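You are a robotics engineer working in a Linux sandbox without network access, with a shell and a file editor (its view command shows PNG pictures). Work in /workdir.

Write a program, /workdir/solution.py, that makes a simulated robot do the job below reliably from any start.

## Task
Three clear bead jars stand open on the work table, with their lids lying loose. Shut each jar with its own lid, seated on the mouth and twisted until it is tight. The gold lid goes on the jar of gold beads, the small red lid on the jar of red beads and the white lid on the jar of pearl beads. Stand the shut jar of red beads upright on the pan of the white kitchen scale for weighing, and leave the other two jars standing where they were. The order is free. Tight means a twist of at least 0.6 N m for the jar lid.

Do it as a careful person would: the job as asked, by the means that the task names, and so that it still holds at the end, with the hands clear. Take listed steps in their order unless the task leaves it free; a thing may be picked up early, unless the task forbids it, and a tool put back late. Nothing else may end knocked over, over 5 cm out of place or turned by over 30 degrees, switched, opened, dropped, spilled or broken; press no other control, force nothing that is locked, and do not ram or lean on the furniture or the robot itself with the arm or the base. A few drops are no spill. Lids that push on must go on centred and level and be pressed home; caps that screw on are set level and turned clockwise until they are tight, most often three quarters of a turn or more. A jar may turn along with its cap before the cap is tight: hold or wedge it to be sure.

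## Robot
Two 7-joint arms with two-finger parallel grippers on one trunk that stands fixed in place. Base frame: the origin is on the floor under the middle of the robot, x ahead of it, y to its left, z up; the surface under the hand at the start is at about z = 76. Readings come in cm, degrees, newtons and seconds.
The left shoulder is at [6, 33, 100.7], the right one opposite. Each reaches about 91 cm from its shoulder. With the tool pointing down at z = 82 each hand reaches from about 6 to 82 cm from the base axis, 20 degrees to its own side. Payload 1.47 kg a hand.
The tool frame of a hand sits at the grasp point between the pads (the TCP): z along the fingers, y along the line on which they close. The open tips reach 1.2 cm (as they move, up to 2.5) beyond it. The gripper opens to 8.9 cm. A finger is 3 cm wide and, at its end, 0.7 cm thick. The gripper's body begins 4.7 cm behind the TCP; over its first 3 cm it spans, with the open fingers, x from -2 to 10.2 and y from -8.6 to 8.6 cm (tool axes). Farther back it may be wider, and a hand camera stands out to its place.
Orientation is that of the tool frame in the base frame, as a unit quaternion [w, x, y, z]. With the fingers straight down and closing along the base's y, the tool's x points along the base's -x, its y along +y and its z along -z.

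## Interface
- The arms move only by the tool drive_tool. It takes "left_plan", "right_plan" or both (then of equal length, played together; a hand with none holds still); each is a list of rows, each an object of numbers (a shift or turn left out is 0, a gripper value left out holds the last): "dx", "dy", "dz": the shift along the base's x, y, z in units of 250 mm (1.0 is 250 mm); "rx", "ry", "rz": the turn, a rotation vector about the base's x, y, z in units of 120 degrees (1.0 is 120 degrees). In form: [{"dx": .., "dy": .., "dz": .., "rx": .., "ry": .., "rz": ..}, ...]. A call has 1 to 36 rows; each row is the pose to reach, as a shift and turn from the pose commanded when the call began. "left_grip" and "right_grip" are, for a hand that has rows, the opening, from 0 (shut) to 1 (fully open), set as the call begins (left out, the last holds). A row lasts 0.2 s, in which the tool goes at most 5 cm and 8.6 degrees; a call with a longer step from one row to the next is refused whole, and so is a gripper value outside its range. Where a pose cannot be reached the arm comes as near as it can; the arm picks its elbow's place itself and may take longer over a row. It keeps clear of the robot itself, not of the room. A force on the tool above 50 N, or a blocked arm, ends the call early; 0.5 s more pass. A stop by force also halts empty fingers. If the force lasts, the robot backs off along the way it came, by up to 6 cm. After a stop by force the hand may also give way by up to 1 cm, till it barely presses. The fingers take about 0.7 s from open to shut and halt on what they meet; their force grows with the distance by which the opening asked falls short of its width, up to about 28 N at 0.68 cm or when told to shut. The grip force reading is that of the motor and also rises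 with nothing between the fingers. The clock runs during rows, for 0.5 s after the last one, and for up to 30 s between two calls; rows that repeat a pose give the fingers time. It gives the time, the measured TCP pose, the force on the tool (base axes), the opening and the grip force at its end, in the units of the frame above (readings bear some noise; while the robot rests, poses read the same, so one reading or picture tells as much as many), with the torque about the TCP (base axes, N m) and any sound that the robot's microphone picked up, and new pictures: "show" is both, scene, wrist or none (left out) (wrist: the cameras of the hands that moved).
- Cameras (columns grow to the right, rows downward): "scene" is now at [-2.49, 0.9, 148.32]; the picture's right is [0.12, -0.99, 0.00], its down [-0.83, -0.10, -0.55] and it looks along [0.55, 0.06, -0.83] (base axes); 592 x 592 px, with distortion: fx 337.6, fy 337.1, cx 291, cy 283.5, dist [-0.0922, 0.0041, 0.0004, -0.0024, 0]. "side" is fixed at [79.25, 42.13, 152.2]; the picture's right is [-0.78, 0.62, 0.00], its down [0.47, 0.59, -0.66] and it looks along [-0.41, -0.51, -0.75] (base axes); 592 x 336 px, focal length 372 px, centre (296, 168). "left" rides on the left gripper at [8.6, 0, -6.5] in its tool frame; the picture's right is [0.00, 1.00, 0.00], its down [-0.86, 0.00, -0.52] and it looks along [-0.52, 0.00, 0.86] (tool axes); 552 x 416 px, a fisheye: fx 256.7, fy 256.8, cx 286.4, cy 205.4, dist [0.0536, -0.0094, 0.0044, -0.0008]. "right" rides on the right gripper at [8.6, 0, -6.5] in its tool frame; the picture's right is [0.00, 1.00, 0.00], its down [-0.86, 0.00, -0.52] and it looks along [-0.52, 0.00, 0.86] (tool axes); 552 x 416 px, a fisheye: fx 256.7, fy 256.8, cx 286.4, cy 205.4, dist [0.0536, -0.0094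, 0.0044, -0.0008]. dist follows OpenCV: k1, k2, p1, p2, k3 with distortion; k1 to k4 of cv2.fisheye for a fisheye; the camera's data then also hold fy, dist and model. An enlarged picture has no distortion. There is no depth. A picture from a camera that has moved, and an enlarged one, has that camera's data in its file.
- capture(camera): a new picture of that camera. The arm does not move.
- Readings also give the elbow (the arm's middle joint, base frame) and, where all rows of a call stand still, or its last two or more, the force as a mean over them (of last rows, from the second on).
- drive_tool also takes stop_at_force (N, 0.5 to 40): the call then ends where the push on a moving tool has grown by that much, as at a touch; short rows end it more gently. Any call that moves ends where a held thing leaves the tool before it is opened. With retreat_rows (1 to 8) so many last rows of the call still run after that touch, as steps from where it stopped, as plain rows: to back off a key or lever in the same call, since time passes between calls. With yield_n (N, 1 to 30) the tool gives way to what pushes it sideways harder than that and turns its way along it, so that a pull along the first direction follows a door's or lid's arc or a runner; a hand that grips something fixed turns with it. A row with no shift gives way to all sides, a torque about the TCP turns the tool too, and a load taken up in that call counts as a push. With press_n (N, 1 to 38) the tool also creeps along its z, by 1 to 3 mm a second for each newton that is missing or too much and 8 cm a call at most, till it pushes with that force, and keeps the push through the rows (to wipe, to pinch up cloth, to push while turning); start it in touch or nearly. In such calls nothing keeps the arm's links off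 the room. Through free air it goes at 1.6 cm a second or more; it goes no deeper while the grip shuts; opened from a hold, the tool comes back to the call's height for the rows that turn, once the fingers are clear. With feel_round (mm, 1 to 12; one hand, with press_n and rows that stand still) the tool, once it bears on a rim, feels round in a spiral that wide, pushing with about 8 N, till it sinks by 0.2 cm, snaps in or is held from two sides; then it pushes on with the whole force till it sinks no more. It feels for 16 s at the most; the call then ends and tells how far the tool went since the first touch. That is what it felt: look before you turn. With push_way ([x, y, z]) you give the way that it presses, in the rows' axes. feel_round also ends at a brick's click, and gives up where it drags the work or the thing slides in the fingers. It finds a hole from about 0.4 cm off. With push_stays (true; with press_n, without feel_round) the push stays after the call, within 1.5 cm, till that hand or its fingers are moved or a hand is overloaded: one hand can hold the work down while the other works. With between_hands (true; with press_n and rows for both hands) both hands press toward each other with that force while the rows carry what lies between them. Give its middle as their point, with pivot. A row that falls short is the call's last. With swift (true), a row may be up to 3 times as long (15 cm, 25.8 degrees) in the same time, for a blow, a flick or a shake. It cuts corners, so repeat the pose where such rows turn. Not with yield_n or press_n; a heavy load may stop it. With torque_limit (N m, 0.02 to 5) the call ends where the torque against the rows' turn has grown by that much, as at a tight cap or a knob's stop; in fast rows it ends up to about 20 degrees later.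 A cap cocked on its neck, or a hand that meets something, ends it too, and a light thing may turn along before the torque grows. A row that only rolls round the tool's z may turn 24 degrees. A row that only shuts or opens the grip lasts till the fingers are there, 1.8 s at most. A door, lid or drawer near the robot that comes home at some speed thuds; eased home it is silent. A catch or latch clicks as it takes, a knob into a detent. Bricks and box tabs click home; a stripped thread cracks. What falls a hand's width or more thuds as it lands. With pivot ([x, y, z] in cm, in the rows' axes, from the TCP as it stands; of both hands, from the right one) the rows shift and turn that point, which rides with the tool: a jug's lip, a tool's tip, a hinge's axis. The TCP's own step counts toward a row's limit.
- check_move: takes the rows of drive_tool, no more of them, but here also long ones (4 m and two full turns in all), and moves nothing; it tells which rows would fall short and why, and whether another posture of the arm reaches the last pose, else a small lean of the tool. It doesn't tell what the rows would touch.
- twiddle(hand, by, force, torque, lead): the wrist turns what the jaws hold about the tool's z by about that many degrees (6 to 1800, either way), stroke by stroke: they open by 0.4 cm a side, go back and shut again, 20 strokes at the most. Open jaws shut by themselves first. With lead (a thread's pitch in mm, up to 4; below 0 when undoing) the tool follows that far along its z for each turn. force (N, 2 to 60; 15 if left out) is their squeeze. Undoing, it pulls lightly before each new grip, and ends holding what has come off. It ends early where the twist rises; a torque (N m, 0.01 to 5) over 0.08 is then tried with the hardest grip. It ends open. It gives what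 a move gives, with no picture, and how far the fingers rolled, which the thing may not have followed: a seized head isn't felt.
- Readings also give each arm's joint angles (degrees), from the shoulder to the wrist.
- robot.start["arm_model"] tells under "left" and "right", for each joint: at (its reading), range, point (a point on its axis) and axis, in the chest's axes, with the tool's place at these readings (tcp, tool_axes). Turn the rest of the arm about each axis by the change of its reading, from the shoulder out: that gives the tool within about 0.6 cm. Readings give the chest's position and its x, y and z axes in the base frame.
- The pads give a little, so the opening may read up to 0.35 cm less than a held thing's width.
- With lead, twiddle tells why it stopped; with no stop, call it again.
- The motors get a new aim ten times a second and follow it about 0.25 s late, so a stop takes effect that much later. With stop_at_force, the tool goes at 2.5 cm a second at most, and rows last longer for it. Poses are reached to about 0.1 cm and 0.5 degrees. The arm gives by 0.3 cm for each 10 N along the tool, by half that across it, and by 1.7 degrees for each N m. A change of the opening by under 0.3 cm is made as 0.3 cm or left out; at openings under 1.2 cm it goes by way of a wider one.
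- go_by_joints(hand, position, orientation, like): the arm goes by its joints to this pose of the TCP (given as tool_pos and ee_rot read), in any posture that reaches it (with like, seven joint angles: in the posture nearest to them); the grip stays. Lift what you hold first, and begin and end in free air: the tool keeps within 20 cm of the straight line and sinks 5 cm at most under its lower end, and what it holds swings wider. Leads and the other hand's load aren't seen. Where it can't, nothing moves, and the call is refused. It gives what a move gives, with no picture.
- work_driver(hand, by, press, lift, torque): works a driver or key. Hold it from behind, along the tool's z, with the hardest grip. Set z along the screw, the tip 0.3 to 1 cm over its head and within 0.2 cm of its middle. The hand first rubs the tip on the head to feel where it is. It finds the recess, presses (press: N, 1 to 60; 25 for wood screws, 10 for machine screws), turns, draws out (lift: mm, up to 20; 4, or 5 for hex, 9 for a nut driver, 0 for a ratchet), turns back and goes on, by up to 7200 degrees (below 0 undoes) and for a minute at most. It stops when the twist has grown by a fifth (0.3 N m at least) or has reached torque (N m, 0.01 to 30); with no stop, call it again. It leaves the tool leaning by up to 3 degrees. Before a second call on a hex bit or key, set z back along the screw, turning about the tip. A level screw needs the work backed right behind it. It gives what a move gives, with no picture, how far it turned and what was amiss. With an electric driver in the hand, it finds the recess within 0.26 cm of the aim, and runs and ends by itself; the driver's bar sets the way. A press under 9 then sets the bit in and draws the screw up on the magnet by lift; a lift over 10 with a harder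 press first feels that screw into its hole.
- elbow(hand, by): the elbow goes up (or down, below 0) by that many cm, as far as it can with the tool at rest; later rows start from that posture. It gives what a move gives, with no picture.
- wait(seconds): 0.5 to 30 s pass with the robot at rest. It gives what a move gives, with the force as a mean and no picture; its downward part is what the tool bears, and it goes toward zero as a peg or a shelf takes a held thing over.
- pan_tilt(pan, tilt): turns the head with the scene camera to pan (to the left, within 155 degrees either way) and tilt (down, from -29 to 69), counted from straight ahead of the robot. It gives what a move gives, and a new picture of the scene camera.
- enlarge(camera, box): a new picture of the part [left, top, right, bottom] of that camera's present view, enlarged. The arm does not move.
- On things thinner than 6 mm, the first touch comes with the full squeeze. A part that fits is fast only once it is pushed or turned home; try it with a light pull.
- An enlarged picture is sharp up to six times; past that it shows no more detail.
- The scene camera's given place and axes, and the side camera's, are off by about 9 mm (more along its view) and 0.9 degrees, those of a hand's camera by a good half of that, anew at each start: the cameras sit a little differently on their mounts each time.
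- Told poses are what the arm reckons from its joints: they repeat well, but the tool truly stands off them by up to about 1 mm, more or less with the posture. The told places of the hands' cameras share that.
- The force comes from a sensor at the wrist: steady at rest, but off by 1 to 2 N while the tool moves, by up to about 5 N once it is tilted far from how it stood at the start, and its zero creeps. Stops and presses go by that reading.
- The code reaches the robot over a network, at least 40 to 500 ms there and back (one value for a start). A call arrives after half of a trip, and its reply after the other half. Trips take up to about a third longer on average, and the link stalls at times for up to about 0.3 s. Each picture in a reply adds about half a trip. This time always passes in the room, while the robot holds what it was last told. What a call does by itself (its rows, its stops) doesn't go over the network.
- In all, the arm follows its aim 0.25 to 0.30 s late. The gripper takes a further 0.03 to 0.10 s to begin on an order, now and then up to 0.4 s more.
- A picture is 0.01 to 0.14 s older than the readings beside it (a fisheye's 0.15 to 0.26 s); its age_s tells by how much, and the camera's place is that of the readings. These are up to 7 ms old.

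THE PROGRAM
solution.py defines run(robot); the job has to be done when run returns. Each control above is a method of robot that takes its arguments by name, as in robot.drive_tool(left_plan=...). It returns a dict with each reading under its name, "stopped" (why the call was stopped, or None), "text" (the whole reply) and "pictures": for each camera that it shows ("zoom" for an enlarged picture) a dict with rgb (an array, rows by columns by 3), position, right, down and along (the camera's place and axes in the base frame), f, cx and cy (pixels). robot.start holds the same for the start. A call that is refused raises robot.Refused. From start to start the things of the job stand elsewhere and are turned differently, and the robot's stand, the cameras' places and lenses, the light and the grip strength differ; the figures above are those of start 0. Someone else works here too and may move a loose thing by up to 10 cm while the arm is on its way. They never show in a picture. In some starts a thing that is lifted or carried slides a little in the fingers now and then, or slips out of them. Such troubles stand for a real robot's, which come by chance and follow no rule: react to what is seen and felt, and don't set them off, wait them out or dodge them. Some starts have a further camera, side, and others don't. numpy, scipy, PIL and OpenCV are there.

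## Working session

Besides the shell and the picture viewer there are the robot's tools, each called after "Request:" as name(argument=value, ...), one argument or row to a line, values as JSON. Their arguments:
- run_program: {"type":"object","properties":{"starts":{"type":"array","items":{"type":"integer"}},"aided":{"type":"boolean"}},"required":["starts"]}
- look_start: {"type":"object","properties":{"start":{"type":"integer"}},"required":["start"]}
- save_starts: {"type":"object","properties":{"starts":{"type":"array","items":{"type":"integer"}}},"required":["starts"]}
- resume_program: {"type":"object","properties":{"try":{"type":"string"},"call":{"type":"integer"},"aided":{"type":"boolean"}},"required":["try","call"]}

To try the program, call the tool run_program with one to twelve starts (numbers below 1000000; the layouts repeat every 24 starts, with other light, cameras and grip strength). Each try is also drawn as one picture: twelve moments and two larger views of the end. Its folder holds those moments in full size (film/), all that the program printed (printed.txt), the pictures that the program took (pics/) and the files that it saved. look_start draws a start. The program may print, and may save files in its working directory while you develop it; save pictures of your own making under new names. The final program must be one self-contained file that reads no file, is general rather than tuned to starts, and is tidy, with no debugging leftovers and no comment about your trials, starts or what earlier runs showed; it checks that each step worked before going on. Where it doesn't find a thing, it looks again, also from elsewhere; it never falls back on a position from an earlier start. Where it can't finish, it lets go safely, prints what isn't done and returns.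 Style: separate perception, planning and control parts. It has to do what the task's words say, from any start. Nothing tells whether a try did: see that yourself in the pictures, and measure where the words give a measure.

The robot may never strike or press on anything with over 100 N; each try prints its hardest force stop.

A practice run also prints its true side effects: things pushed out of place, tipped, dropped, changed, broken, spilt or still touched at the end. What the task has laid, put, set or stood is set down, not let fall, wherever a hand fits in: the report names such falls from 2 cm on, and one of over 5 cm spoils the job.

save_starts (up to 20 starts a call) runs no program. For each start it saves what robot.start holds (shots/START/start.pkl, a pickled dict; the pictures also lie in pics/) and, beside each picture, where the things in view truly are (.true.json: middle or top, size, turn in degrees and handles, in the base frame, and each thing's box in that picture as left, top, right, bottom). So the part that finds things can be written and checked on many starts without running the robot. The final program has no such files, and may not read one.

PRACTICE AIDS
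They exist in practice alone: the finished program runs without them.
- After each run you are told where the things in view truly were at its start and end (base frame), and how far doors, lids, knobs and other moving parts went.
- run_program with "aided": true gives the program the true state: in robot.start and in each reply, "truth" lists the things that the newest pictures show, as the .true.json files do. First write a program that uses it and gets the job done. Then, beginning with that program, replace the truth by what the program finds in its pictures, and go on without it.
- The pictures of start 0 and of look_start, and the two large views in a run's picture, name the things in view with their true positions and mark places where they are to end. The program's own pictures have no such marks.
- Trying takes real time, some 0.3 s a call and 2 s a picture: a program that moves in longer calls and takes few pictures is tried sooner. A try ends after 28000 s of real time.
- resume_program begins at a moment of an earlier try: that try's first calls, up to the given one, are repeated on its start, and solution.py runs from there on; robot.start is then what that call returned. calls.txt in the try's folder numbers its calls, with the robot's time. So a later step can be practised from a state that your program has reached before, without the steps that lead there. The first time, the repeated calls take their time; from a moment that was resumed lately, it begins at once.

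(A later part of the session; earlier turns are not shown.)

```bash
cd /workdir && ls && ls src dev runs && cat src/a_geometry.py
```

```text
dev
pics
runs
shots
solution.py
src
start0
dev:
base.py
camlib.py
data.py
e1.py
e10.py
e2.py
e3.py
e4.py
e5.py
e6.py
e7.py
e8.py
e9.py
kin.py
layouts.py
montage.py
t_cal.py
t_det.py
t_fp.py
t_ik.py
t_miss.py
t_plan.py
t_rect.py
t_scale.py

runs:
003_start0
004_start0
005_start0
006_start2
007_start2
008_start2
009_start2
010_start2
011_start3
011_start8
012_start0
012_start1
012_start2
012_start3
013_start10
013_start11
013_start13
013_start16
013_start19
013_start20
013_start22
013_start4
013_start5
013_start7
013_start8
013_start9

src:
a_geometry.py
b_perception.py
c_planning.py
"""Shut three bead jars with their own lids and stand the red one on the kitchen scale.

One hand holds a jar from the side while the other sets the lid on and screws it tight.
The parts below: geometry, perception, planning, control, and the job itself.
Lengths are in cm, angles in degrees, all in the robot's base frame unless said otherwise.
"""
import itertools
from dataclasses import dataclass, field, replace

import cv2
import numpy as np
from scipy import ndimage, optimize, sparse
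from scipy.sparse import csgraph
from scipy.spatial.transform import Rotation

HANDS = ("left", "right")
COLOURS = ("red", "gold", "white")
TABLE_Z = 76.0
JAR_RADIUS, JAR_HEIGHT = 2.7, 8.8
LID_RADIUS, LID_HEIGHT = 2.3, 1.3
SCALE_LENGTH, SCALE_WIDTH, SCALE_HEIGHT = 17.0, 13.0, 1.8
SHUT_JAR_HEIGHT = 9.15
SIZES = {"jar": (JAR_RADIUS, SHUT_JAR_HEIGHT), "lid": (LID_RADIUS, LID_HEIGHT)}
FULL_OPENING = 8.9


# ======================================================================================
# Geometry
# ======================================================================================

def unit(angle):
    """The level unit vector (x, y) at that angle."""
    return np.stack([np.cos(np.radians(angle)), np.sin(np.radians(angle))], -1)


def bearing(vector):
    return np.degrees(np.arctan2(vector[..., 1], vector[..., 0]))


def wrap(angle):
    return (angle + 180.0) % 360.0 - 180.0


def distance(a, b):
    return np.linalg.norm(np.asarray(a, float) - b, axis=-1)


def at_height(xy, z):
    xy = np.asarray(xy, float)[..., :2]
    return np.concatenate([xy, np.broadcast_to(z, xy.shape[:-1])[..., None]], -1)


def tool_frame(heading, pitch=90.0):
    """Tool axes (as columns) with the fingers `pitch` below level along `heading`, camera on top."""
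    h, p = np.broadcast_arrays(np.radians(heading), np.radians(pitch))
    z = np.stack([np.cos(h) * np.cos(p), np.sin(h) * np.cos(p), -np.sin(p)], -1)
    x = np.stack([np.cos(h) * np.sin(p), np.sin(h) * np.sin(p), np.cos(p)], -1)
    return np.stack([x, np.cross(z, x), z], -1)


def fingertip_length(opening):
    """How far the fingertips reach beyond the TCP at that opening."""
    return np.interp(opening, [0.0, 2.7, 4.6, 6.5, 8.9], [2.44, 2.51, 2.38, 2.03, 1.24])


class Arm:
    """Kinematics of one arm, worked for many postures at once."""

    LEAST_ELBOW_BEND = 40.0

    def __init__(self, model, chest):
        self.reference = np.array(model["at"], float)
        self.limits = np.array(model["range"], float)
        self.points = np.array(model["point"], float) + chest
        self.axes = np.array(model["axis"], float)
        self.axes /= np.linalg.norm(self.axes, axis=1, keepdims=True)
        self.tcp = np.array(model["tcp"], float) + chest
        self.frame = Rotation.from_matrix(np.array(model["tool_axes"], float).T).as_matrix()
        self.shoulder = self.points[0]

    def forward(self, joints):
        """TCP, tool frame, and a point on and the direction of every joint axis."""
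        turns = np.radians(np.atleast_2d(joints) - self.reference)
        frame, shift = np.tile(np.eye(3), (len(turns), 1, 1)), np.zeros((len(turns), 3))
        points, axes = [], []
        for point, axis, turn in zip(self.points, self.axes, turns.T):
            points.append(frame @ point + shift)
            axes.append(frame @ axis)
            frame = frame @ Rotation.from_rotvec(turn[:, None] * axis).as_matrix()
            shift = points[-1] - frame @ point
        return frame @ self.tcp + shift, frame @ self.frame, np.stack(points, 1), np.stack(axes, 1)

    def inverse(self, positions, frames, forearm_roll=0.0, margin=6.0):
        """Elbow-up postures for the poses, and which of them are well inside the arm's range."""
        positions = np.atleast_2d(positions)
        frames = np.broadcast_to(frames, (len(positions), 3, 3))
        joints = np.tile([0.0, 20.0, 0.0, 105.0, 0.0, 75.0, 0.0], (len(positions), 1))
        joints[:, 4] = forearm_roll
        joints[:, 0] = bearing(positions - 25.0 * frames[:, :, 2] - self.shoulder) * self.axes[0, 2]
        _, frame, _, axes = self.forward(joints)
        left_over = Rotation.from_matrix(frames @ frame.transpose(0, 2, 1)).as_quat()
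        joints[:, 6] = np.degrees(2 * np.arctan2((left_over[:, :3] * axes[:, 6]).sum(1), left_over[:, 3]))
        for _ in range(25):
            tcp, frame, points, axes = self.forward(joints)
            turn = Rotation.from_matrix(frames @ frame.transpose(0, 2, 1)).as_rotvec()
            error = np.concatenate([positions - tcp, 25.0 * turn], 1)
            size = np.linalg.norm(error, axis=1)
            jacobian = np.concatenate([np.cross(axes, tcp[:, None] - points), 25.0 * axes], 2)
            jacobian[:, 2] = 0.0
            error *= np.minimum(1.0, 15.0 / np.maximum(size, 1e-9))[:, None]
            square = jacobian.transpose(0, 2, 1) @ jacobian + 2.0 * np.eye(6)
            joints += np.degrees(jacobian @ np.linalg.solve(square, error[..., None]))[..., 0]
            joints[:, 3] = np.maximum(joints[:, 3], self.LEAST_ELBOW_BEND)
        joints = wrap(joints)
        inside = (joints > self.limits[:, 0] + margin) & (joints < self.limits[:, 1] - margin)
        return joints, (size < 0.05) & inside.all(1)

    def spheres(self, joints, opening):
        """Balls (x, y, z, radius) that cover the hand and the arm, for each posture."""
        tcp, frame, points, axes = self.forward(joints)
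        wrist, elbow = points[:, 5], points[:, 3]
        forearm = axes[:, 4] * np.sign(((elbow - wrist) * axes[:, 4]).sum(1))[:, None]
        centres = [wrist + 4.0 * axes[:, 5], wrist - 4.0 * axes[:, 5]]
        centres += [wrist + length * forearm for length in (6.0, 12.0, 19.0, 27.0)]
        centres += [elbow, (elbow + self.shoulder) / 2]
        radii = np.broadcast_to([4.3, 4.3, 4.6, 4.8, 5.2, 6.0, 8.0, 8.0], (len(tcp), 8))
        links = np.concatenate([np.stack(centres, 1), radii[..., None]], 2)
        return np.concatenate([hand_spheres(tcp, frame, opening), links], 1)


FINGER_BALLS = 12


def hand_spheres(tcp, frame, opening):
    """Balls (x, y, z, radius) that cover a hand at these poses; those of the fingers come first."""
    gap, tip = opening / 2, fingertip_length(opening)
    fingers = [(x, gap + out, tip - back, 0.75) for x in (-0.8, 0.8)
               for out, back in ((0.5, 0.75), (0.6, 2.1), (0.7, 3.4))]
    linkage = [(0, gap + 1.8, tip - 5.4, 1.4), (0, gap + 3.4, tip - 7.5, 1.5), (0, gap / 2 + 3.5, -7.0, 1.5)]
    housing = [(0, 3.0, -6.7, 2.5), (0, 1.7, -10.0, 3.4), (0, 0.8, -13.3, 4.0), (-3.9, 1.0, -10.0, 2.3)]
    balls = [(x, side * y, z, r) for x, y, z, r in fingers + linkage + housing for side in (-1, 1)]
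    balls += [(0, 0, -6.7, 2.5), (0, 0, -17.5, 4.8), (0, 0, -21.5, 4.6), (0, 0, -25.5, 4.6)]
    balls += [(9.2, 0, -8.2, 2.4), (6.5, 0, -10.3, 1.7), (4.2, 0, -12.0, 1.7)]
    balls = np.array(balls)
    centres = np.asarray(tcp)[..., None, :] + balls[:, :3] @ np.swapaxes(frame, -1, -2)
    return np.concatenate([centres, np.broadcast_to(balls[:, 3:], centres.shape[:-1] + (1,))], -1)
```

```bash
cd /workdir && cat src/b_perception.py
```

```text
# ======================================================================================
# Perception
# ======================================================================================

COLLAR_HEIGHT, COLLAR_RADIUS, COLLAR_TUBE = 7.45, 2.17, 0.14
LID_TOP_RADIUS = 2.25
SCALE_BUTTON, SCALE_PAN = np.array([-6.7, -4.25]), np.array([1.8, 0.0])


class View:
    """A picture with its camera. Its three channels are redness, yellowness and whiteness."""

    def __init__(self, picture, camera, robot_balls):
        self.camera = camera
        self.lens = {key: value for key, value in picture.items() if key != "rgb"}
        self.told_eye = np.array(picture["position"], float)
        self.told_axes = np.array([picture["right"], picture["down"], picture["along"]], float)
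        self.eye, self.axes = self.told_eye, self.told_axes
        rgb = picture["rgb"].astype(np.float32)
        grey = rgb.mean(2)
        lit = (grey > np.percentile(grey, 40)) & (rgb.max(2) < 250)
        if lit.any():
            cast = np.median(rgb[lit] / grey[lit, None], 0)
            rgb = np.where(rgb.min(2, keepdims=True) < 250, np.minimum(rgb / cast, 255), rgb)
        red, green, blue = np.moveaxis(rgb, 2, 0)
        self.channels = np.dstack([red - green - 0.5 * np.abs(green - blue), green - blue, rgb.min(2)])
        self.open = self._unhidden(robot_balls)

    def correct(self, error):
        """Allow for the shift and turn of the camera on its mount."""
        self.eye = self.told_eye + error[:3] @ self.told_axes
        self.axes = Rotation.from_rotvec(error[3:]).as_matrix().T @ self.told_axes

    def _unhidden(self, balls):
        """The pixels that show the room, not the robot or the rim of a fisheye."""
        height, width = self.channels.shape[:2]
        mask = np.ones((height, width), np.uint8)
        if self.lens.get("model") == "fisheye":
            columns, rows = np.meshgrid(np.arange(width), np.arange(height))
            across, down = (columns - self.lens["cx"]) / self.lens["f"], (rows - self.lens["cy"]) / self.lens["f"]
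            mask[(np.hypot(across, down) > 1.08) | (down > 0.66)] = 0
        ranges = distance(balls[:, :3], self.eye)
        ahead = (balls[:, :3] - self.eye) @ self.axes[2] > 0.4 * ranges
        for ball, span in zip(balls[ahead], ranges[ahead]):
            if span > ball[3] + 2.0:
                radius = 1.1 * self.lens["f"] * np.arcsin(ball[3] / span) + 3
                cv2.circle(mask, tuple(int(v) for v in self.project(ball[:3])), int(radius), 0, -1)
        return mask

    def project(self, points):
        x, y, z = np.moveaxis((points - self.eye) @ self.axes.T, -1, 0)
        lens = self.lens
        if lens.get("model") == "fisheye":
            off_axis = np.maximum(np.hypot(x, y), 1e-9)
            angle = np.minimum(np.arctan2(off_axis, z), 1.5)
            scale = angle * np.polyval(np.r_[lens["dist"][::-1], 1.0], angle ** 2) / off_axis
            x, y = x * scale, y * scale
        else:
            z = np.maximum(z, 0.6 * np.hypot(x, y) + 1e-9)
            x, y = x / z, y / z
            if lens.get("model") == "radial":
                k1, k2, p1, p2, k3 = lens["dist"]
                square = x * x + y * y
                scale = np.polyval([k3, k2, k1, 1.0], square)
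                x, y = (x * scale + 2 * p1 * x * y + p2 * (square + 2 * x * x),
                        y * scale + 2 * p2 * x * y + p1 * (square + 2 * y * y))
        return np.stack([lens["cx"] + lens["f"] * x, lens["cy"] + lens.get("fy", lens["f"]) * y], -1)

    def sample(self, points, image=None):
        """The picture's values at a two-dimensional array of points, and which of them it shows."""
        pixels = self.project(points).astype(np.float32)
        values = cv2.remap(self.channels if image is None else image, pixels, None, cv2.INTER_LINEAR,
                           borderMode=cv2.BORDER_REPLICATE)
        return values, cv2.remap(self.open, pixels, None, cv2.INTER_NEAREST) > 0

    def shows(self, centre, radius):
        """Whether a level disc lies open to this camera, and is seen in enough detail."""
        rim = centre + at_height(radius * unit(np.arange(0, 360, 30.0)), 0.0)
        return self.grain(centre) < 0.2 and self.sample(rim[None])[1].mean() > 0.9

    def grain(self, point):
        """How many cm of a level plane a pixel spans at that point, at the most."""
        return self.pixel_size(point) * distance(point, self.eye) / max(self.eye[2] - point[2], 0.1)

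    def pixel_size(self, point):
        """How many cm a pixel spans at that point."""
        return distance(point, self.eye) / self.lens["f"]


class Grid:
    """A level grid over the part of the table that the hands can work on."""

    def __init__(self, step, low=(24.0, -58.0), high=(100.0, 58.0)):
        self.step, self.low = step, np.array(low, float)
        axes = [np.arange(a, b + step / 2, step) for a, b in zip(low, high)]
        self.places = np.stack(np.meshgrid(*axes, indexing="ij"), -1)
        self.shape = self.places.shape[:2]

    def shifted(self, image, offset):
        """What the image holds at that offset from each place."""
        along_rows, along_columns = np.asarray(offset) / self.step
        matrix = np.float32([[1, 0, -along_columns], [0, 1, -along_rows]])
        return cv2.warpAffine(image, matrix, image.shape[1::-1], borderMode=cv2.BORDER_REPLICATE)

    def mean_around(self, image, width):
        return cv2.blur(image, (int(width / self.step) | 1,) * 2)

    def peaks(self, scores, least, count=12):
        """Place and score of the highest local peaks."""
        tops = (scores >= least) & (scores == ndimage.maximum_filter(scores, int(3.0 / self.step)))
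        order = np.argsort(-scores[tops])[:count]
        return zip(self.places[tops][order], scores[tops][order])


@dataclass
class Sighting:
    view: View
    colour: str
    point: np.ndarray
    score: float
    heading: float = 0.0


def soften(contrast):
    """Squash contrasts of the three channels into -0.6 to 1, so that no single one prevails."""
    return np.clip(contrast / (np.abs(contrast) + np.float32([15, 15, 10])), -0.6, 1)


def level_picture(view, grid, height):
    """The picture laid onto the grid at that height, and the places where it shows a lid's width."""
    image, shown = view.sample(at_height(grid.places, height))
    clear = grid.mean_around(shown.astype(np.float32), 2 * LID_RADIUS) > 0.8
    steep = distance(grid.places, view.eye[:2]) < 2.2 * (view.eye[2] - height)
    return cv2.GaussianBlur(image, (0, 0), 0.1 / grid.step), clear & steep


def sight_collars(view, grid, height):
    """Open jars, told by the thin coloured ring under their mouth."""
    image, usable = level_picture(view, grid, height)
    scores, directions = 0.0, unit(np.arange(0, 360, 18.0))
    for direction in directions:
        inner, ring_in, ring_out, outer = (grid.shifted(image, (COLLAR_RADIUS + d) * direction)
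                                           for d in (-0.55, -0.08, 0.08, 0.55))
        ground = 0.7 * np.maximum(inner, outer) + 0.3 * np.minimum(inner, outer)
        scores += soften(np.maximum(ring_in, ring_out) - ground) / len(directions)
    return [Sighting(view, colour, at_height(place, height), score + (0.0 if colour == "white" else 0.12))
            for channel, colour in enumerate(COLOURS)
            for place, score in grid.peaks(scores[..., channel] * usable, 0.35 if colour == "white" else 0.22)]


def sight_lids(view, grid, height):
    """Lids with their top at that height: plain discs that stand out from what lies around."""
    image, usable = level_picture(view, grid, height)
    scores, directions = 0.0, unit(np.arange(0, 360, 18.0))
    for direction in directions:
        inner, outer, beyond = (grid.shifted(image, (LID_TOP_RADIUS + d) * direction) for d in (-0.3, 0.3, 1.0))
        further_in = grid.shifted(image, (LID_TOP_RADIUS - 0.9) * direction)
        edge = soften(inner - outer - 0.6 * np.abs(further_in - inner))
        scores += (0.65 * edge + 0.35 * soften(inner - beyond)).max(2) / len(directions)
    detail = image - cv2.GaussianBlur(image, (0, 0), 0.4 / grid.step)
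    scores /= 1 + grid.mean_around(detail ** 2, 2.4).max(2) / 100
    points = [(at_height(place, height), score) for place, score in grid.peaks(scores * usable, 0.33)]
    return [Sighting(view, lid_colour(view, point), point, score) for point, score in points]


def lid_colour(view, top):
    """A lid's colour, from its top and also from its wall, as glare can turn a top white."""
    facing = bearing(view.eye - top) + np.arange(-50, 51, 10.0)
    face = top + at_height(1.3 * unit(np.linspace(0, 330, len(facing))), 0.0)
    wall = top + at_height(LID_RADIUS * unit(facing), -0.45 * LID_HEIGHT)
    redness, yellowness, whiteness = np.median(view.sample(np.stack([face, wall]))[0], 1).T
    tints = [(redness / (whiteness + 40)).max(), (yellowness / (whiteness + 40)).max(), 0.22]
    return COLOURS[np.argmax(tints)]


def scale_pattern():
    """Pairs of a lighter and a darker spot on the scale's top (its x runs away from the display):
    across its rim, round its display and round its button; and the weight of each pair."""
    half_x, half_y = SCALE_LENGTH / 2, SCALE_WIDTH / 2
    rim = [[(x, side * (half_y - 0.5)), (x, side * (half_y + 0.4))] for x in range(-6, 7, 2) for side in (-1, 1)]
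    rim += [[(side * (half_x - 0.4), y), (side * (half_x + 0.4), y)] for y in (-4, -2, 0, 2, 4) for side in (-1, 1)]
    display = [[(-5.0, y), (-5.9, y)] for y in (-2.5, -1.5, 0, 1.5, 2.5)] + [[(x, 3.5), (x, 2.5)] for x in (-7.2, -6.2)]
    button = [[SCALE_BUTTON + 1.35 * way, SCALE_BUTTON + 0.65 * way] for way in unit(np.arange(-135, 46, 30.0))]
    weights = [np.full(len(part), share / len(part)) for part, share in ((rim, 0.5), (display, 0.25), (button, 0.25))]
    return np.array(rim + display + button, float), np.concatenate(weights)


def turned(points, heading):
    """Level points of a thing's own frame, with the thing turned to that heading."""
    ahead = unit(heading)
    return points[..., :1] * ahead + points[..., 1:] * ahead[..., ::-1] * [-1, 1]


def sight_scale(view, grid, believed=None):
    """The kitchen scale, tried out round each dark spot that could be its button."""
    height = TABLE_Z + SCALE_HEIGHT
    pairs, weights = scale_pattern()
    smooth = cv2.GaussianBlur(view.channels[..., 2], (0, 0), 1.0)

    def best_of(centres, headings):
        spots = centres[:, None] + turned(pairs.reshape(-1, 2), headings[:, None])
        values, shown = (a.reshape(len(centres), -1, 2) for a in view.sample(at_height(spots, height), smooth))
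        contrast, counted = values[..., 0] - values[..., 1], shown.all(2) * weights
        scores = (counted * contrast / (np.abs(contrast) + 12)).sum(1) / np.maximum(counted.sum(1), 0.6)
        best = np.argmax(scores)
        return centres[best], headings[best], scores[best]

    image, usable = level_picture(view, grid, height)
    spots = (grid.mean_around(image[..., 2], 3.0) - grid.mean_around(image[..., 2], 1.4)) * usable
    headings = np.arange(-180, 180, 2.0)
    guesses = [best_of(place - turned(SCALE_BUTTON, headings), headings) for place, _ in grid.peaks(spots, 15.0, 30)]
    guesses = sorted(guesses, key=lambda guess: -guess[2])[:2] + ([(*believed, 0.0)] if believed else [])
    steps = np.array(list(itertools.product(range(-3, 4), repeat=3)), float)
    sightings = []
    for centre, heading, score in guesses:
        for size in (0.25, 0.08):
            centre, heading, score = best_of(centre + size * steps[:, :2], heading + 5 * size * steps[:, 2])
        pan, shown = view.sample(at_height(centre + turned(Grid(0.5, (-3, -5), (5, 5)).places, heading), height), smooth)
        steps_across = np.abs(np.diff(pan, 2, axis=0))[shown[1:-1]]
        if score > 0.68 and shown.mean() > 0.3 and np.percentile(steps_across, 80) < 8.0:
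            sightings.append(Sighting(view, "white", at_height(centre, height), score, heading))
    return sightings


def outline(kind, centre, eye):
    """Points on the edges that a round thing shows to that eye, and the outward way across each."""
    radial = at_height(unit(np.arange(0, 360, 4.0)), 0.0)
    if kind == "collar":
        points = centre + COLLAR_RADIUS * radial
    else:
        points = centre + LID_TOP_RADIUS * radial
    if kind == "lid in the air":
        near = radial @ (eye - centre) > LID_RADIUS
        points[near] = centre + LID_RADIUS * radial[near] - [0, 0, LID_HEIGHT]
    across = np.cross(np.cross([0, 0, 1.0], radial), eye - points)
    across /= np.linalg.norm(across, axis=1, keepdims=True)
    if kind == "collar":
        return np.r_[points + COLLAR_TUBE * across, points - COLLAR_TUBE * across], np.r_[across, -across]
    return points, across


def fit_outline(view, kind, colour, centre, reach=0.4, rise=0.0):
    """Shift a round thing, up to `reach` sideways and `rise` in height, till its outline lies on the
    picture's edges. Gives its centre, and how well it fits (1 at most)."""
    centre = np.array(centre, float)
    pixel = view.pixel_size(centre)
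    for blur, steps in ((max(reach / 5, pixel), 12), (max(0.03, 0.7 * pixel), 8), (max(0.02, 0.7 * pixel), 6)):
        points, across = outline(kind, centre, view.eye)
        offsets = np.arange(-90, 91) * (1.5 * (reach + rise) + 4 * blur) / 90
        spacing = offsets[1] - offsets[0]
        values, shown = view.sample(points[:, None] + offsets[:, None] * across[:, None])
        values = ndimage.uniform_filter1d(values, 3, axis=0)
        falls = -ndimage.gaussian_filter1d(values, blur / spacing, axis=1, order=1) * 2.5 * blur / spacing
        edges = falls[..., COLOURS.index(colour)] if kind == "collar" else np.linalg.norm(falls, axis=2)
        edges = np.maximum(edges, 0) * shown
        edges /= edges.max(1, keepdims=True) + 8.0
        sideways = np.linspace(-reach, reach, 2 * steps + 1)
        shifts = np.array(list(itertools.product(sideways, sideways, np.unique(np.linspace(-rise, rise, 9)))))
        columns = shifts @ across.T / spacing + 90
        rows = np.broadcast_to(np.arange(len(points)), columns.shape)
        scores = ndimage.map_coordinates(edges, [rows, columns], order=1).mean(1)
        centre += shifts[np.argmax(scores)]
        reach, rise = reach / 3, rise / 3
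    return centre, float(scores.max())


def agree(sightings, views, slack):
    """The group of sightings that the views back best, less what speaks against it; and that backing."""
    best, best_backing = [], 0.0
    for seed in sightings:
        group, backing = [], 0.0
        for view in views:
            near = [s for s in sightings if s.view is view
                    and distance(s.point, seed.point) < slack[view.camera] + slack[seed.view.camera]]
            if near:
                group.append(max(near, key=lambda s: s.score))
                backing += group[-1].score - 0.4
            elif view.shows(seed.point, LID_RADIUS):
                backing -= 0.15
        if backing > best_backing:
            best, best_backing = group, backing
    return best, best_backing


def calibrate(groups):
    """How the cameras truly sit on their mounts, from things that were seen from several places.
    Gives a shift and a turn for each camera, in its own axes."""
    sightings = [(number, s) for number, group in enumerate(groups) for s in group]
    cameras = ("scene",) + HANDS
    spread = np.repeat([[0.9, 0.016], [0.5, 0.009], [0.5, 0.009]], 3, axis=1)
    things = np.array([number for number, _ in sightings])
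    mounts = np.array([cameras.index(s.view.camera) for _, s in sightings])
    eyes = np.array([s.view.told_eye for _, s in sightings])
    axes = np.array([s.view.told_axes for _, s in sightings])
    rays = np.array([s.view.axes @ (s.point - s.view.eye) for _, s in sightings])
    heights = np.array([s.point[2] for _, s in sightings])
    noise = np.array([0.04 + 0.4 * s.view.grain(s.point) for _, s in sightings])

    def misfit(unknowns):
        errors, places = unknowns[:18].reshape(3, 6), unknowns[18:].reshape(-1, 2)
        true_eyes = eyes + np.einsum("ni,nij->nj", errors[mounts, :3], axes)
        true_rays = np.einsum("ni,nij->nj", Rotation.from_rotvec(errors[mounts, 3:]).apply(rays), axes)
        hits = true_eyes + true_rays * ((heights - true_eyes[:, 2]) / true_rays[:, 2])[:, None]
        return np.r_[((hits[:, :2] - places[things]) / noise[:, None]).ravel(), (errors / spread).ravel()]

    unknowns = np.r_[np.zeros(18), np.ravel([np.mean([s.point[:2] for s in group], 0) for group in groups])]
    for loss in ("soft_l1", "cauchy"):
        unknowns = optimize.least_squares(misfit, unknowns, loss=loss, f_scale=2.5, x_scale="jac").x
    return dict(zip(cameras, unknowns[:18].reshape(3, 6)))


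def carve_clutter(views, grid, heights, explained):
    """Which cells over the table may hold something unknown. Such a cell lies on an edge in all the
    pictures that show it (free air has a plain background in some), and rests on another such cell."""
    busy, plain, from_hand = np.zeros((3,) + grid.shape + (len(heights),))
    for view in views:
        smooth = cv2.GaussianBlur(view.channels, (0, 0), 1.3)
        slope = np.sqrt(sum(np.gradient(smooth, axis=axis) ** 2 for axis in (0, 1)).sum(2)) / (smooth[..., 2] + 60)
        edges = slope > max(0.025, 3.0 * np.median(slope[view.open > 0]))
        to_edge = cv2.distanceTransform((~edges).astype(np.uint8), cv2.DIST_L2, 3)
        for level, height in enumerate(heights):
            cells = at_height(grid.places, height)
            pixels, shown = view.sample(cells, to_edge)
            size = view.pixel_size(cells)
            shown &= size < 0.25
            near_edge = pixels * size < 0.5 * grid.step
            busy[..., level] += shown & near_edge
            plain[..., level] += shown & ~near_edge
            from_hand[..., level] += shown & (view.camera in HANDS)
    filled = (busy >= 2) & (from_hand > 0) & (plain <= 0.2 * busy) & ~explained
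    for level in range(1, len(heights)):
        below = filled[..., level - 1]
        filled[..., level] &= ndimage.binary_dilation(below) if level % 2 else below
    return filled


@dataclass
class Table:
    """What is on the table. `feet` holds the middle of the underside of each jar and loose lid,
    under (kind, colour); `homes` holds where the jars that the robot has shifted belong."""
    feet: dict = field(default_factory=dict)
    homes: dict = field(default_factory=dict)
    shut: set = field(default_factory=set)
    scale: tuple = None
    clutter_distance: np.ndarray = None
    bare: np.ndarray = None
    known_top: list = field(default_factory=list)

    CELLS, LEVELS = Grid(1.0), TABLE_Z + np.arange(30.0)

    def with_thing_at(self, thing, foot):
        return replace(self, feet={**self.feet, thing: foot})

    def pan(self):
        return at_height(self.scale[0] + turned(SCALE_PAN, self.scale[1]), TABLE_Z + SCALE_HEIGHT)

    def room(self, balls, without=()):
        """How far each ball is from the nearest jar, lid or scale."""
        level, height = balls[..., :2], balls[..., 2]
        gaps = [np.full(height.shape, 50.0)]
        for thing, foot in self.feet.items():
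            if thing not in without:
                radius, tall = SIZES[thing[0]]
                gaps.append(np.hypot(np.maximum(distance(level, foot[:2]) - radius, 0),
                                     np.maximum(height - foot[2] - tall, 0)))
        if self.scale and "scale" not in without:
            local = turned(level - self.scale[0], -self.scale[1])
            aside = distance(np.maximum(np.abs(local) - [SCALE_LENGTH / 2 - 2, SCALE_WIDTH / 2 - 2], 0), 0) - 2
            gaps.append(np.hypot(np.maximum(aside, 0), np.maximum(height - TABLE_Z - SCALE_HEIGHT, 0)))
            gaps.append(np.hypot(np.maximum(distance(local, SCALE_BUTTON) - 1.5, 0),
                                 np.maximum(height - TABLE_Z - SCALE_HEIGHT - 0.8, 0)))
        return np.min(gaps, 0) - balls[..., 3]

    def room_in_clutter(self, balls):
        cells = np.moveaxis(balls[..., :3] - np.r_[self.CELLS.low, TABLE_Z], -1, 0)
        return ndimage.map_coordinates(self.clutter_distance, cells, order=1, cval=20.0) - balls[..., 3]

    def map_clutter(self, views):
        """Note where other things stand in the way, and where the table is bare."""
        places = np.broadcast_to(self.CELLS.places[:, :, None], self.CELLS.shape + (len(self.LEVELS), 2))
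        cells = np.concatenate([at_height(places, self.LEVELS), np.zeros(places.shape[:3] + (1,))], 3)
        filled = carve_clutter(views, self.CELLS, self.LEVELS, self.room(cells) < 1.6)
        parts, count = ndimage.label(filled, np.ones((3, 3, 3)))
        filled &= (np.bincount(parts.ravel()) >= 25)[parts]
        self.bare = ndimage.distance_transform_edt(~filled[..., :2].any(2))
        filled[..., :3] = False
        self.clutter_distance = ndimage.distance_transform_edt(~filled) if filled.any() else np.full(filled.shape, 20.0)
        self.known_top = [foot[:2] for foot in self.feet.values()] + ([self.scale[0]] if self.scale else [])

    def free_spots(self, thing):
        """Bare places for that thing, within the part of the table top that is known to bear things."""
        corners = np.float32([place + [ahead, 0] for place in self.known_top for ahead in (0, 6)])
        hull = cv2.convexHull(corners)
        spots = self.CELLS.places[::3, ::3][self.bare[::3, ::3] > 4.0]
        spots = at_height(spots[[cv2.pointPolygonTest(hull, (x, y), False) >= 0 for x, y in spots]], TABLE_Z)
        clear = self.room(np.c_[spots, np.full(len(spots), JAR_RADIUS)], [thing]) > 2.0
        for colour, home in self.homes.items():
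            if ("jar", colour) != thing:
                clear &= distance(spots, home) > 8.0
        return spots[clear]
```

```bash
cd /workdir && cat src/c_planning.py
```

```text
# ======================================================================================
# Planning. A pose is (x, y, z, heading, pitch) of the TCP; costs are infinite where
# a pose is out of reach or touches something, and grow as its room shrinks.
# ======================================================================================

PARKED = {"left": np.array([38.0, 47.0, 106.0, -100.0, 90.0]), "right": np.array([38.0, -47.0, 106.0, 100.0, 90.0])}
TRAVEL_Z = 98.0
OPEN_FOR = {"jar": 7.3, "lid": 6.4}
OPEN_TO_REGRIP = 5.6
SIDE_GRIPS = ((13.0, 4.8, 0.0), (14.0, 5.6, 1.0))  # pitch, height over the jar's foot, cost
STROKES = ((30, -30, 0.0), (15, -40, 0.3), (40, -15, 0.3), (20, -20, 0.8), (0, -35, 1.2), (35, 0, 1.2))
CARRY_COST = 8.0


def other_hand(hand):
    return HANDS[1 - HANDS.index(hand)]


def make_poses(points, z, heading, pitch):
    points = np.asarray(points, float)
    return np.stack(np.broadcast_arrays(points[..., 0], points[..., 1], z, heading, pitch), -1).astype(float)


def raised(poses, z):
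    return make_poses(poses, z, poses[..., 3], poses[..., 4])


def top_grip(kind, foot, heading, pitch):
    """The pose for taking a jar or a lid from above, with the fingers straight down or leaning."""
    sine, cosine = np.sin(np.radians(pitch)), np.cos(np.radians(pitch))
    height = 6.3 if kind == "jar" else 0.2 + fingertip_length(2 * LID_RADIUS) * sine + 1.55 * cosine
    return make_poses(foot[:2] - 1.5 * np.asarray(cosine)[..., None] * unit(heading), foot[2] + height, heading, pitch)


def side_grip(foot, heading, pitch, height):
    """The pose for holding a jar still, with its mouth left free."""
    return make_poses(foot[:2] - 1.0 * unit(heading), foot[2] + height, heading, pitch)


def load_spheres(kind, feet):
    """Balls that cover a carried jar or lid."""
    ring = unit(np.arange(0, 360, 45.0))
    balls = [(*(1.7 * way), 0.65, 0.65) for way in ring]
    if kind == "jar":
        balls = [(*(1.9 * way), 0.9, 0.9) for way in ring] + [(0, 0, 3.0, 2.8), (0, 0, 6.4, 2.8)]
    return np.array(balls) + np.c_[feet, np.zeros(len(feet))][:, None]


def gap_between(balls, others):
    """For each set of balls, its distance from the other arm. Finger may come close to finger."""
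    squares = (balls[..., :3] ** 2).sum(-1)[..., None] + (others[:, :3] ** 2).sum(1) - 2 * balls[..., :3] @ others[:, :3].T
    gaps = np.sqrt(np.maximum(squares, 0)) - balls[..., 3:] - others[:, 3]
    gaps[..., :FINGER_BALLS, :FINGER_BALLS] += 1.5
    return gaps.min((-2, -1))


def pinch(room, least):
    return np.where(room < least, np.inf, 4.0 * np.maximum(1 - (room - least) / 1.5, 0) ** 2)


@dataclass
class Carry:
    """Take a thing from above and set it down elsewhere, without turning it."""
    cost: float
    hand: str
    thing: tuple
    grip: np.ndarray
    route: np.ndarray
    goal: np.ndarray


@dataclass
class Capping:
    """Hold a jar with one hand and screw its lid on with the other, in strokes between two headings."""
    cost: float
    hand: str
    colour: str
    hold: np.ndarray
    stroke: tuple
    grip: np.ndarray = None
    route: np.ndarray = None


class Planner:
    def __init__(self, arms):
        self.arms = arms
        self.parked = {hand: self.postures(hand, PARKED[hand][None])[0][0] for hand in HANDS}
        self.setbacks = []

    def unwound(self, hand, poses):
        """The poses with headings between which the wrist can turn without passing its stop."""
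        outward = bearing(poses[..., :2] - self.arms[hand].shoulder[:2])
        return make_poses(poses, poses[..., 2], outward + wrap(poses[..., 3] - outward), poses[..., 4])

    def postures(self, hand, poses):
        """Joint angles for the poses, and which are in reach. A level hand needs a rolled forearm."""
        arm = self.arms[hand]
        aside = wrap(poses[:, 3] - bearing(poses[:, :2] - arm.shoulder[:2])) * arm.axes[0, 2]
        roll = np.where(poses[:, 4] < 40, np.sign(aside) * 100.0, 0.0)
        return arm.inverse(poses[:, :3], tool_frame(poses[:, 3], poses[:, 4]), roll)

    def resting(self, hand):
        return self.arms[hand].spheres(self.parked[hand], OPEN_FOR["jar"])[0]

    def assess(self, table, hand, poses, opening, without, other, load=None):
        """The cost of each pose, given the balls of the other arm and of any load."""
        arm, shape, poses = self.arms[hand], poses.shape[:-1], poses.reshape(-1, 5)
        joints, reached = self.postures(hand, poses)
        balls = arm.spheres(joints, opening)
        reached &= (balls[:, FINGER_BALLS:, 2] - balls[:, FINGER_BALLS:, 3]).min(1) > TABLE_Z + 0.2
        if load is not None:
            balls = np.concatenate([balls, load], 1)
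        to_limits = np.minimum(joints - arm.limits[:, 0], arm.limits[:, 1] - joints).min(1)
        cost = np.maximum(1 - to_limits / 20, 0) + 2 * np.maximum(1 - (joints[:, 3] - 40) / 15, 0)
        cost += np.maximum(1 - np.abs(joints[:, 5]) / 20, 0) * np.abs(np.sin(np.radians(joints[:, 4]))) * 6
        cost += pinch(table.room(balls, without).min(1), 0.3) + pinch(gap_between(balls, other), 0.3)
        cost += 4.0 * np.clip(1.0 - table.room_in_clutter(balls).min(1), 0, 4)
        return np.where(reached, cost, np.inf).reshape(shape)

    def assess_descent(self, table, hand, poses, opening, without, other):
        """The cost of coming straight down onto each pose from the travelling height."""
        column = np.stack([raised(poses, z) for z in np.linspace(poses[..., 2], TRAVEL_Z, 4)])
        return self.assess(table, hand, column, opening, without, other).max(0)

    def swing_is_clear(self, table, hand, start, end, other):
        """Whether the arm can go straight from one posture to another."""
        balls = self.arms[hand].spheres(np.linspace(start, end, 20), OPEN_FOR["jar"])
        return table.room(balls).min() > 2.0 and gap_between(balls, other).min() > 1.0

    def shyness(self, what, hand, headings):
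        """An extra cost for going about something in a way that has already failed."""
        return sum(6.0 * (np.abs(wrap(headings - heading)) < 20) for failed, by, heading in self.setbacks
                   if (failed, by) == (what, hand))

    def route(self, table, hand, thing, start, end, lifts, other):
        """Cost and poses of the best level way for a held thing, at the first lift that has a good one."""
        start, end = self.unwound(hand, start), self.unwound(hand, end)
        steps = max(2, int(distance(start[:2], end[:2]) / 1.6))
        along = (end[:2] - start[:2]) / steps
        across = 1.6 * unit(bearing(along) + 90)
        rows, columns = np.meshgrid(np.arange(-7, steps + 8), np.arange(-13, 14), indexing="ij")
        places = (start[:2] + rows[..., None] * along + columns[..., None] * across).reshape(-1, 2)
        share = distance(places, start[:2]) / (distance(places, start[:2]) + distance(places, end[:2]) + 1e-9)
        cells = np.arange(rows.size).reshape(rows.shape)
        first, last = cells[7, 13], cells[7 + steps, 13]
        pairs = ((cells[1:], cells[:-1]), (cells[:, 1:], cells[:, :-1]),
                 (cells[1:, 1:], cells[:-1, :-1]), (cells[1:, :-1], cells[:-1, 1:]))
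        one, two = (np.concatenate([pair[side].ravel() for pair in pairs]) for side in (0, 1))
        best = np.inf, None
        for number, lift in enumerate(lifts):
            poses = make_poses(places, start[2] + lift, start[3] + share * (end[3] - start[3]), start[4])
            load = load_spheres(thing[0], poses[:, :3] - start[:3] + table.feet[thing])
            costs = self.assess(table, hand, poses, 2 * SIZES[thing[0]][0], [thing], other, load)
            weights = distance(places[one], places[two]) * (1 + costs[one] + costs[two])
            usable = np.isfinite(weights)
            graph = sparse.coo_matrix((weights[usable], (one[usable], two[usable])), (rows.size,) * 2)
            lengths, before = csgraph.dijkstra(graph, directed=False, indices=first, return_predecessors=True)
            if np.isfinite(lengths[last]):
                path = [last]
                while path[-1] != first:
                    path.append(before[path[-1]])
                cost = lengths[last] / 40 + 0.5 * costs[path].max() + 1.5 * number
                if cost < best[0]:
                    way = poses[path[::-1]]
                    way[1:-1] = (way[:-2] + 2 * way[1:-1] + way[2:]) / 4
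                    best = cost, way
            if best[0] < 1.5 * (number + 2):
                break
        return best

    def carry(self, table, thing, goal):
        """The best way to bring a jar or a lid to that foot point, or None."""
        kind, foot = thing[0], table.feet[thing]
        headings, pitches = (a.ravel() for a in np.meshgrid(np.arange(-180, 180, 10.0), [90.0, 80.0, 70.0, 60.0, 50.0]))
        takes, puts = top_grip(kind, foot, headings, pitches), top_grip(kind, goal, headings, pitches)
        options = []
        for hand in HANDS:
            other = self.resting(other_hand(hand))
            costs = sum(self.assess_descent(table, hand, poses, OPEN_FOR[kind], [thing], other) for poses in (takes, puts))
            costs = costs + (90 - pitches) / 15 + self.shyness(thing, hand, headings)
            costs[np.abs(self.unwound(hand, takes)[:, 3] - self.unwound(hand, puts)[:, 3]) > 1] = np.inf
            options += [(costs[n], hand, n) for n in np.flatnonzero(np.isfinite(costs))]
        lifts = (3.0,) if max(goal[2], foot[2]) > TABLE_Z + 1 else (1.3, 3.2)
        if kind == "lid":
            lifts = (3.2, 11.0)
        best = None
        for cost, hand, n in sorted(options)[:8]:
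            if best and best.cost < cost + 2.0:
                break
            extra, route = self.route(table, hand, thing, takes[n], puts[n], lifts, self.resting(other_hand(hand)))
            if cost + extra < (best.cost if best else np.inf):
                best = Carry(cost + extra, hand, thing, takes[n], route, goal)
        return best

    def holds(self, table, colour, hand):
        """The ways to hold a jar where it stands while `hand` screws, best first."""
        jar, lid, holder = ("jar", colour), ("lid", colour), other_hand(hand)
        foot, headings = table.feet[jar], np.arange(-130, 131, 10.0)
        screwing_z = top_grip("lid", foot, 0.0, 90.0)[2] + SHUT_JAR_HEIGHT - LID_HEIGHT
        poses = np.concatenate([side_grip(foot, headings, pitch, height) for pitch, height, _ in SIDE_GRIPS])
        costs = self.assess_descent(table, holder, poses, OPEN_FOR["jar"], [jar], self.resting(hand))
        costs += np.repeat([grip[2] for grip in SIDE_GRIPS], len(headings)) + self.shyness(jar, holder, poses[:, 3])
        turns = np.array([np.linspace(first, last, 4) for first, last, _ in STROKES])
        options = []
        for n in np.argsort(costs)[:min(8, np.isfinite(costs).sum())]:
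            middle = self.unwound(hand, make_poses(foot, 0.0, poses[n, 3], 90.0))[3]
            screwing = make_poses(foot, screwing_z + np.array([0.0, 3.0])[:, None, None], middle + turns, 90.0)
            extra = self.assess(table, hand, screwing, OPEN_TO_REGRIP, [jar, lid], self.holding(holder, poses[n]))
            extra[np.abs(self.unwound(hand, screwing)[..., 3] - screwing[..., 3]) > 1] = np.inf
            extra = extra.max((0, 2)) + [stroke[2] for stroke in STROKES]
            if np.isfinite(extra.min()):
                stroke = tuple(middle + turns[np.argmin(extra), [0, -1]])
                options.append(Capping(costs[n] + extra.min(), hand, colour, poses[n], stroke))
        return sorted(options, key=lambda option: option.cost)

    def holding(self, hand, pose):
        return self.arms[hand].spheres(self.postures(hand, pose[None])[0], 2 * JAR_RADIUS)[0]

    def with_lid(self, table, plan):
        """The plan with a way to fetch the lid while the jar is held, or None."""
        hand, lid = plan.hand, ("lid", plan.colour)
        other = self.holding(other_hand(hand), plan.hold)
        grips = self.unwound(hand, top_grip("lid", table.feet[lid], np.arange(-180, 180, 10.0), 90.0))
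        over_jar = top_grip("lid", table.feet["jar", plan.colour], np.mean(plan.stroke), 90.0)
        costs = self.assess_descent(table, hand, grips, OPEN_FOR["lid"], [lid], other)
        costs += np.abs(grips[:, 3] - over_jar[3]) / 120 + self.shyness(lid, hand, grips[:, 3])
        for n in np.argsort(costs)[:min(3, np.isfinite(costs).sum())]:
            above = self.postures(hand, raised(grips[[n]], TRAVEL_Z))[0][0]
            if self.swing_is_clear(table, hand, self.parked[hand], above, other):
                extra, route = self.route(table, hand, lid, grips[n], over_jar, (11.0, 15.0, 20.0), other)
                if route is not None:
                    return replace(plan, cost=plan.cost + costs[n] + extra, grip=grips[n], route=route)
        return None

    def capping(self, table, colour):
        """The best way to shut a jar where it stands, or None. If the lid has to be brought
        nearer first, the plan has no grip."""
        options = []
        for hand in HANDS:
            holds = self.holds(table, colour, hand)
            options += [replace(plan, cost=plan.cost + CARRY_COST + 4.0) for plan in holds[:1]]
            for plan in holds[:4]:
                if plan.cost + 1.5 < min(option.cost for option in options):
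                    options += filter(None, [self.with_lid(table, plan)])
        return min(options, key=lambda option: option.cost, default=None)

    def shift(self, table, thing, colour):
        """Cost and carry of moving a thing to where a jar can then be shut most easily, or None."""
        foot, spots = table.feet[thing], table.free_spots(thing)
        spots = spots[distance(spots, foot) > 3.0]
        prospects = []
        for spot in spots[np.argsort(distance(spots, foot))]:
            if any(distance(spot, tried) < 5.0 for _, tried in prospects):
                continue
            plan = self.capping(table.with_thing_at(thing, spot), colour)
            prospects.append((plan.cost + distance(spot, foot) / 10 if plan else np.inf, spot))
            if min(cost for cost, _ in prospects) < 3.5 + distance(spot, foot) / 10:
                break
        trips = 2 if thing[0] == "jar" and thing[1] != "red" and thing[1] not in table.homes else 1
        for cost, spot in sorted(prospects, key=lambda prospect: prospect[0])[:5]:
            carry = self.carry(table, thing, spot) if np.isfinite(cost) else None
            if carry:
                return cost + trips * CARRY_COST + 0.3 * carry.cost, carry
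        return None

    def next_step(self, table):
        """What to do next: a Capping, a Carry, or None if nothing more can be done."""
        for colour in table.shut & set(table.homes):
            carry = self.carry(table, ("jar", colour), table.homes[colour])
            if carry:
                return carry
        waiting = [c for c in COLOURS if c not in table.shut and {("jar", c), ("lid", c)} <= set(table.feet)]
        plans = {colour: self.capping(table, colour) for colour in waiting}
        options = [(plan.cost, plan) for plan in plans.values() if plan and plan.grip is not None]
        if min((cost for cost, _ in options), default=np.inf) > CARRY_COST + 4.0:
            red = table.feet.get(("jar", "red"))
            if "red" in table.shut and red is not None and table.scale and distance(red, table.pan()) > 1.5:
                carry = self.carry(table, ("jar", "red"), table.pan())
                if carry:
                    return carry
            for colour, plan in plans.items():
                things = [("jar", colour)] + ([("lid", colour)] if plan and plan.grip is None else [])
                options += filter(None, [self.shift(table, thing, colour) for thing in things])
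        return min(options, key=lambda option: option[0], default=(None, None))[1]
```

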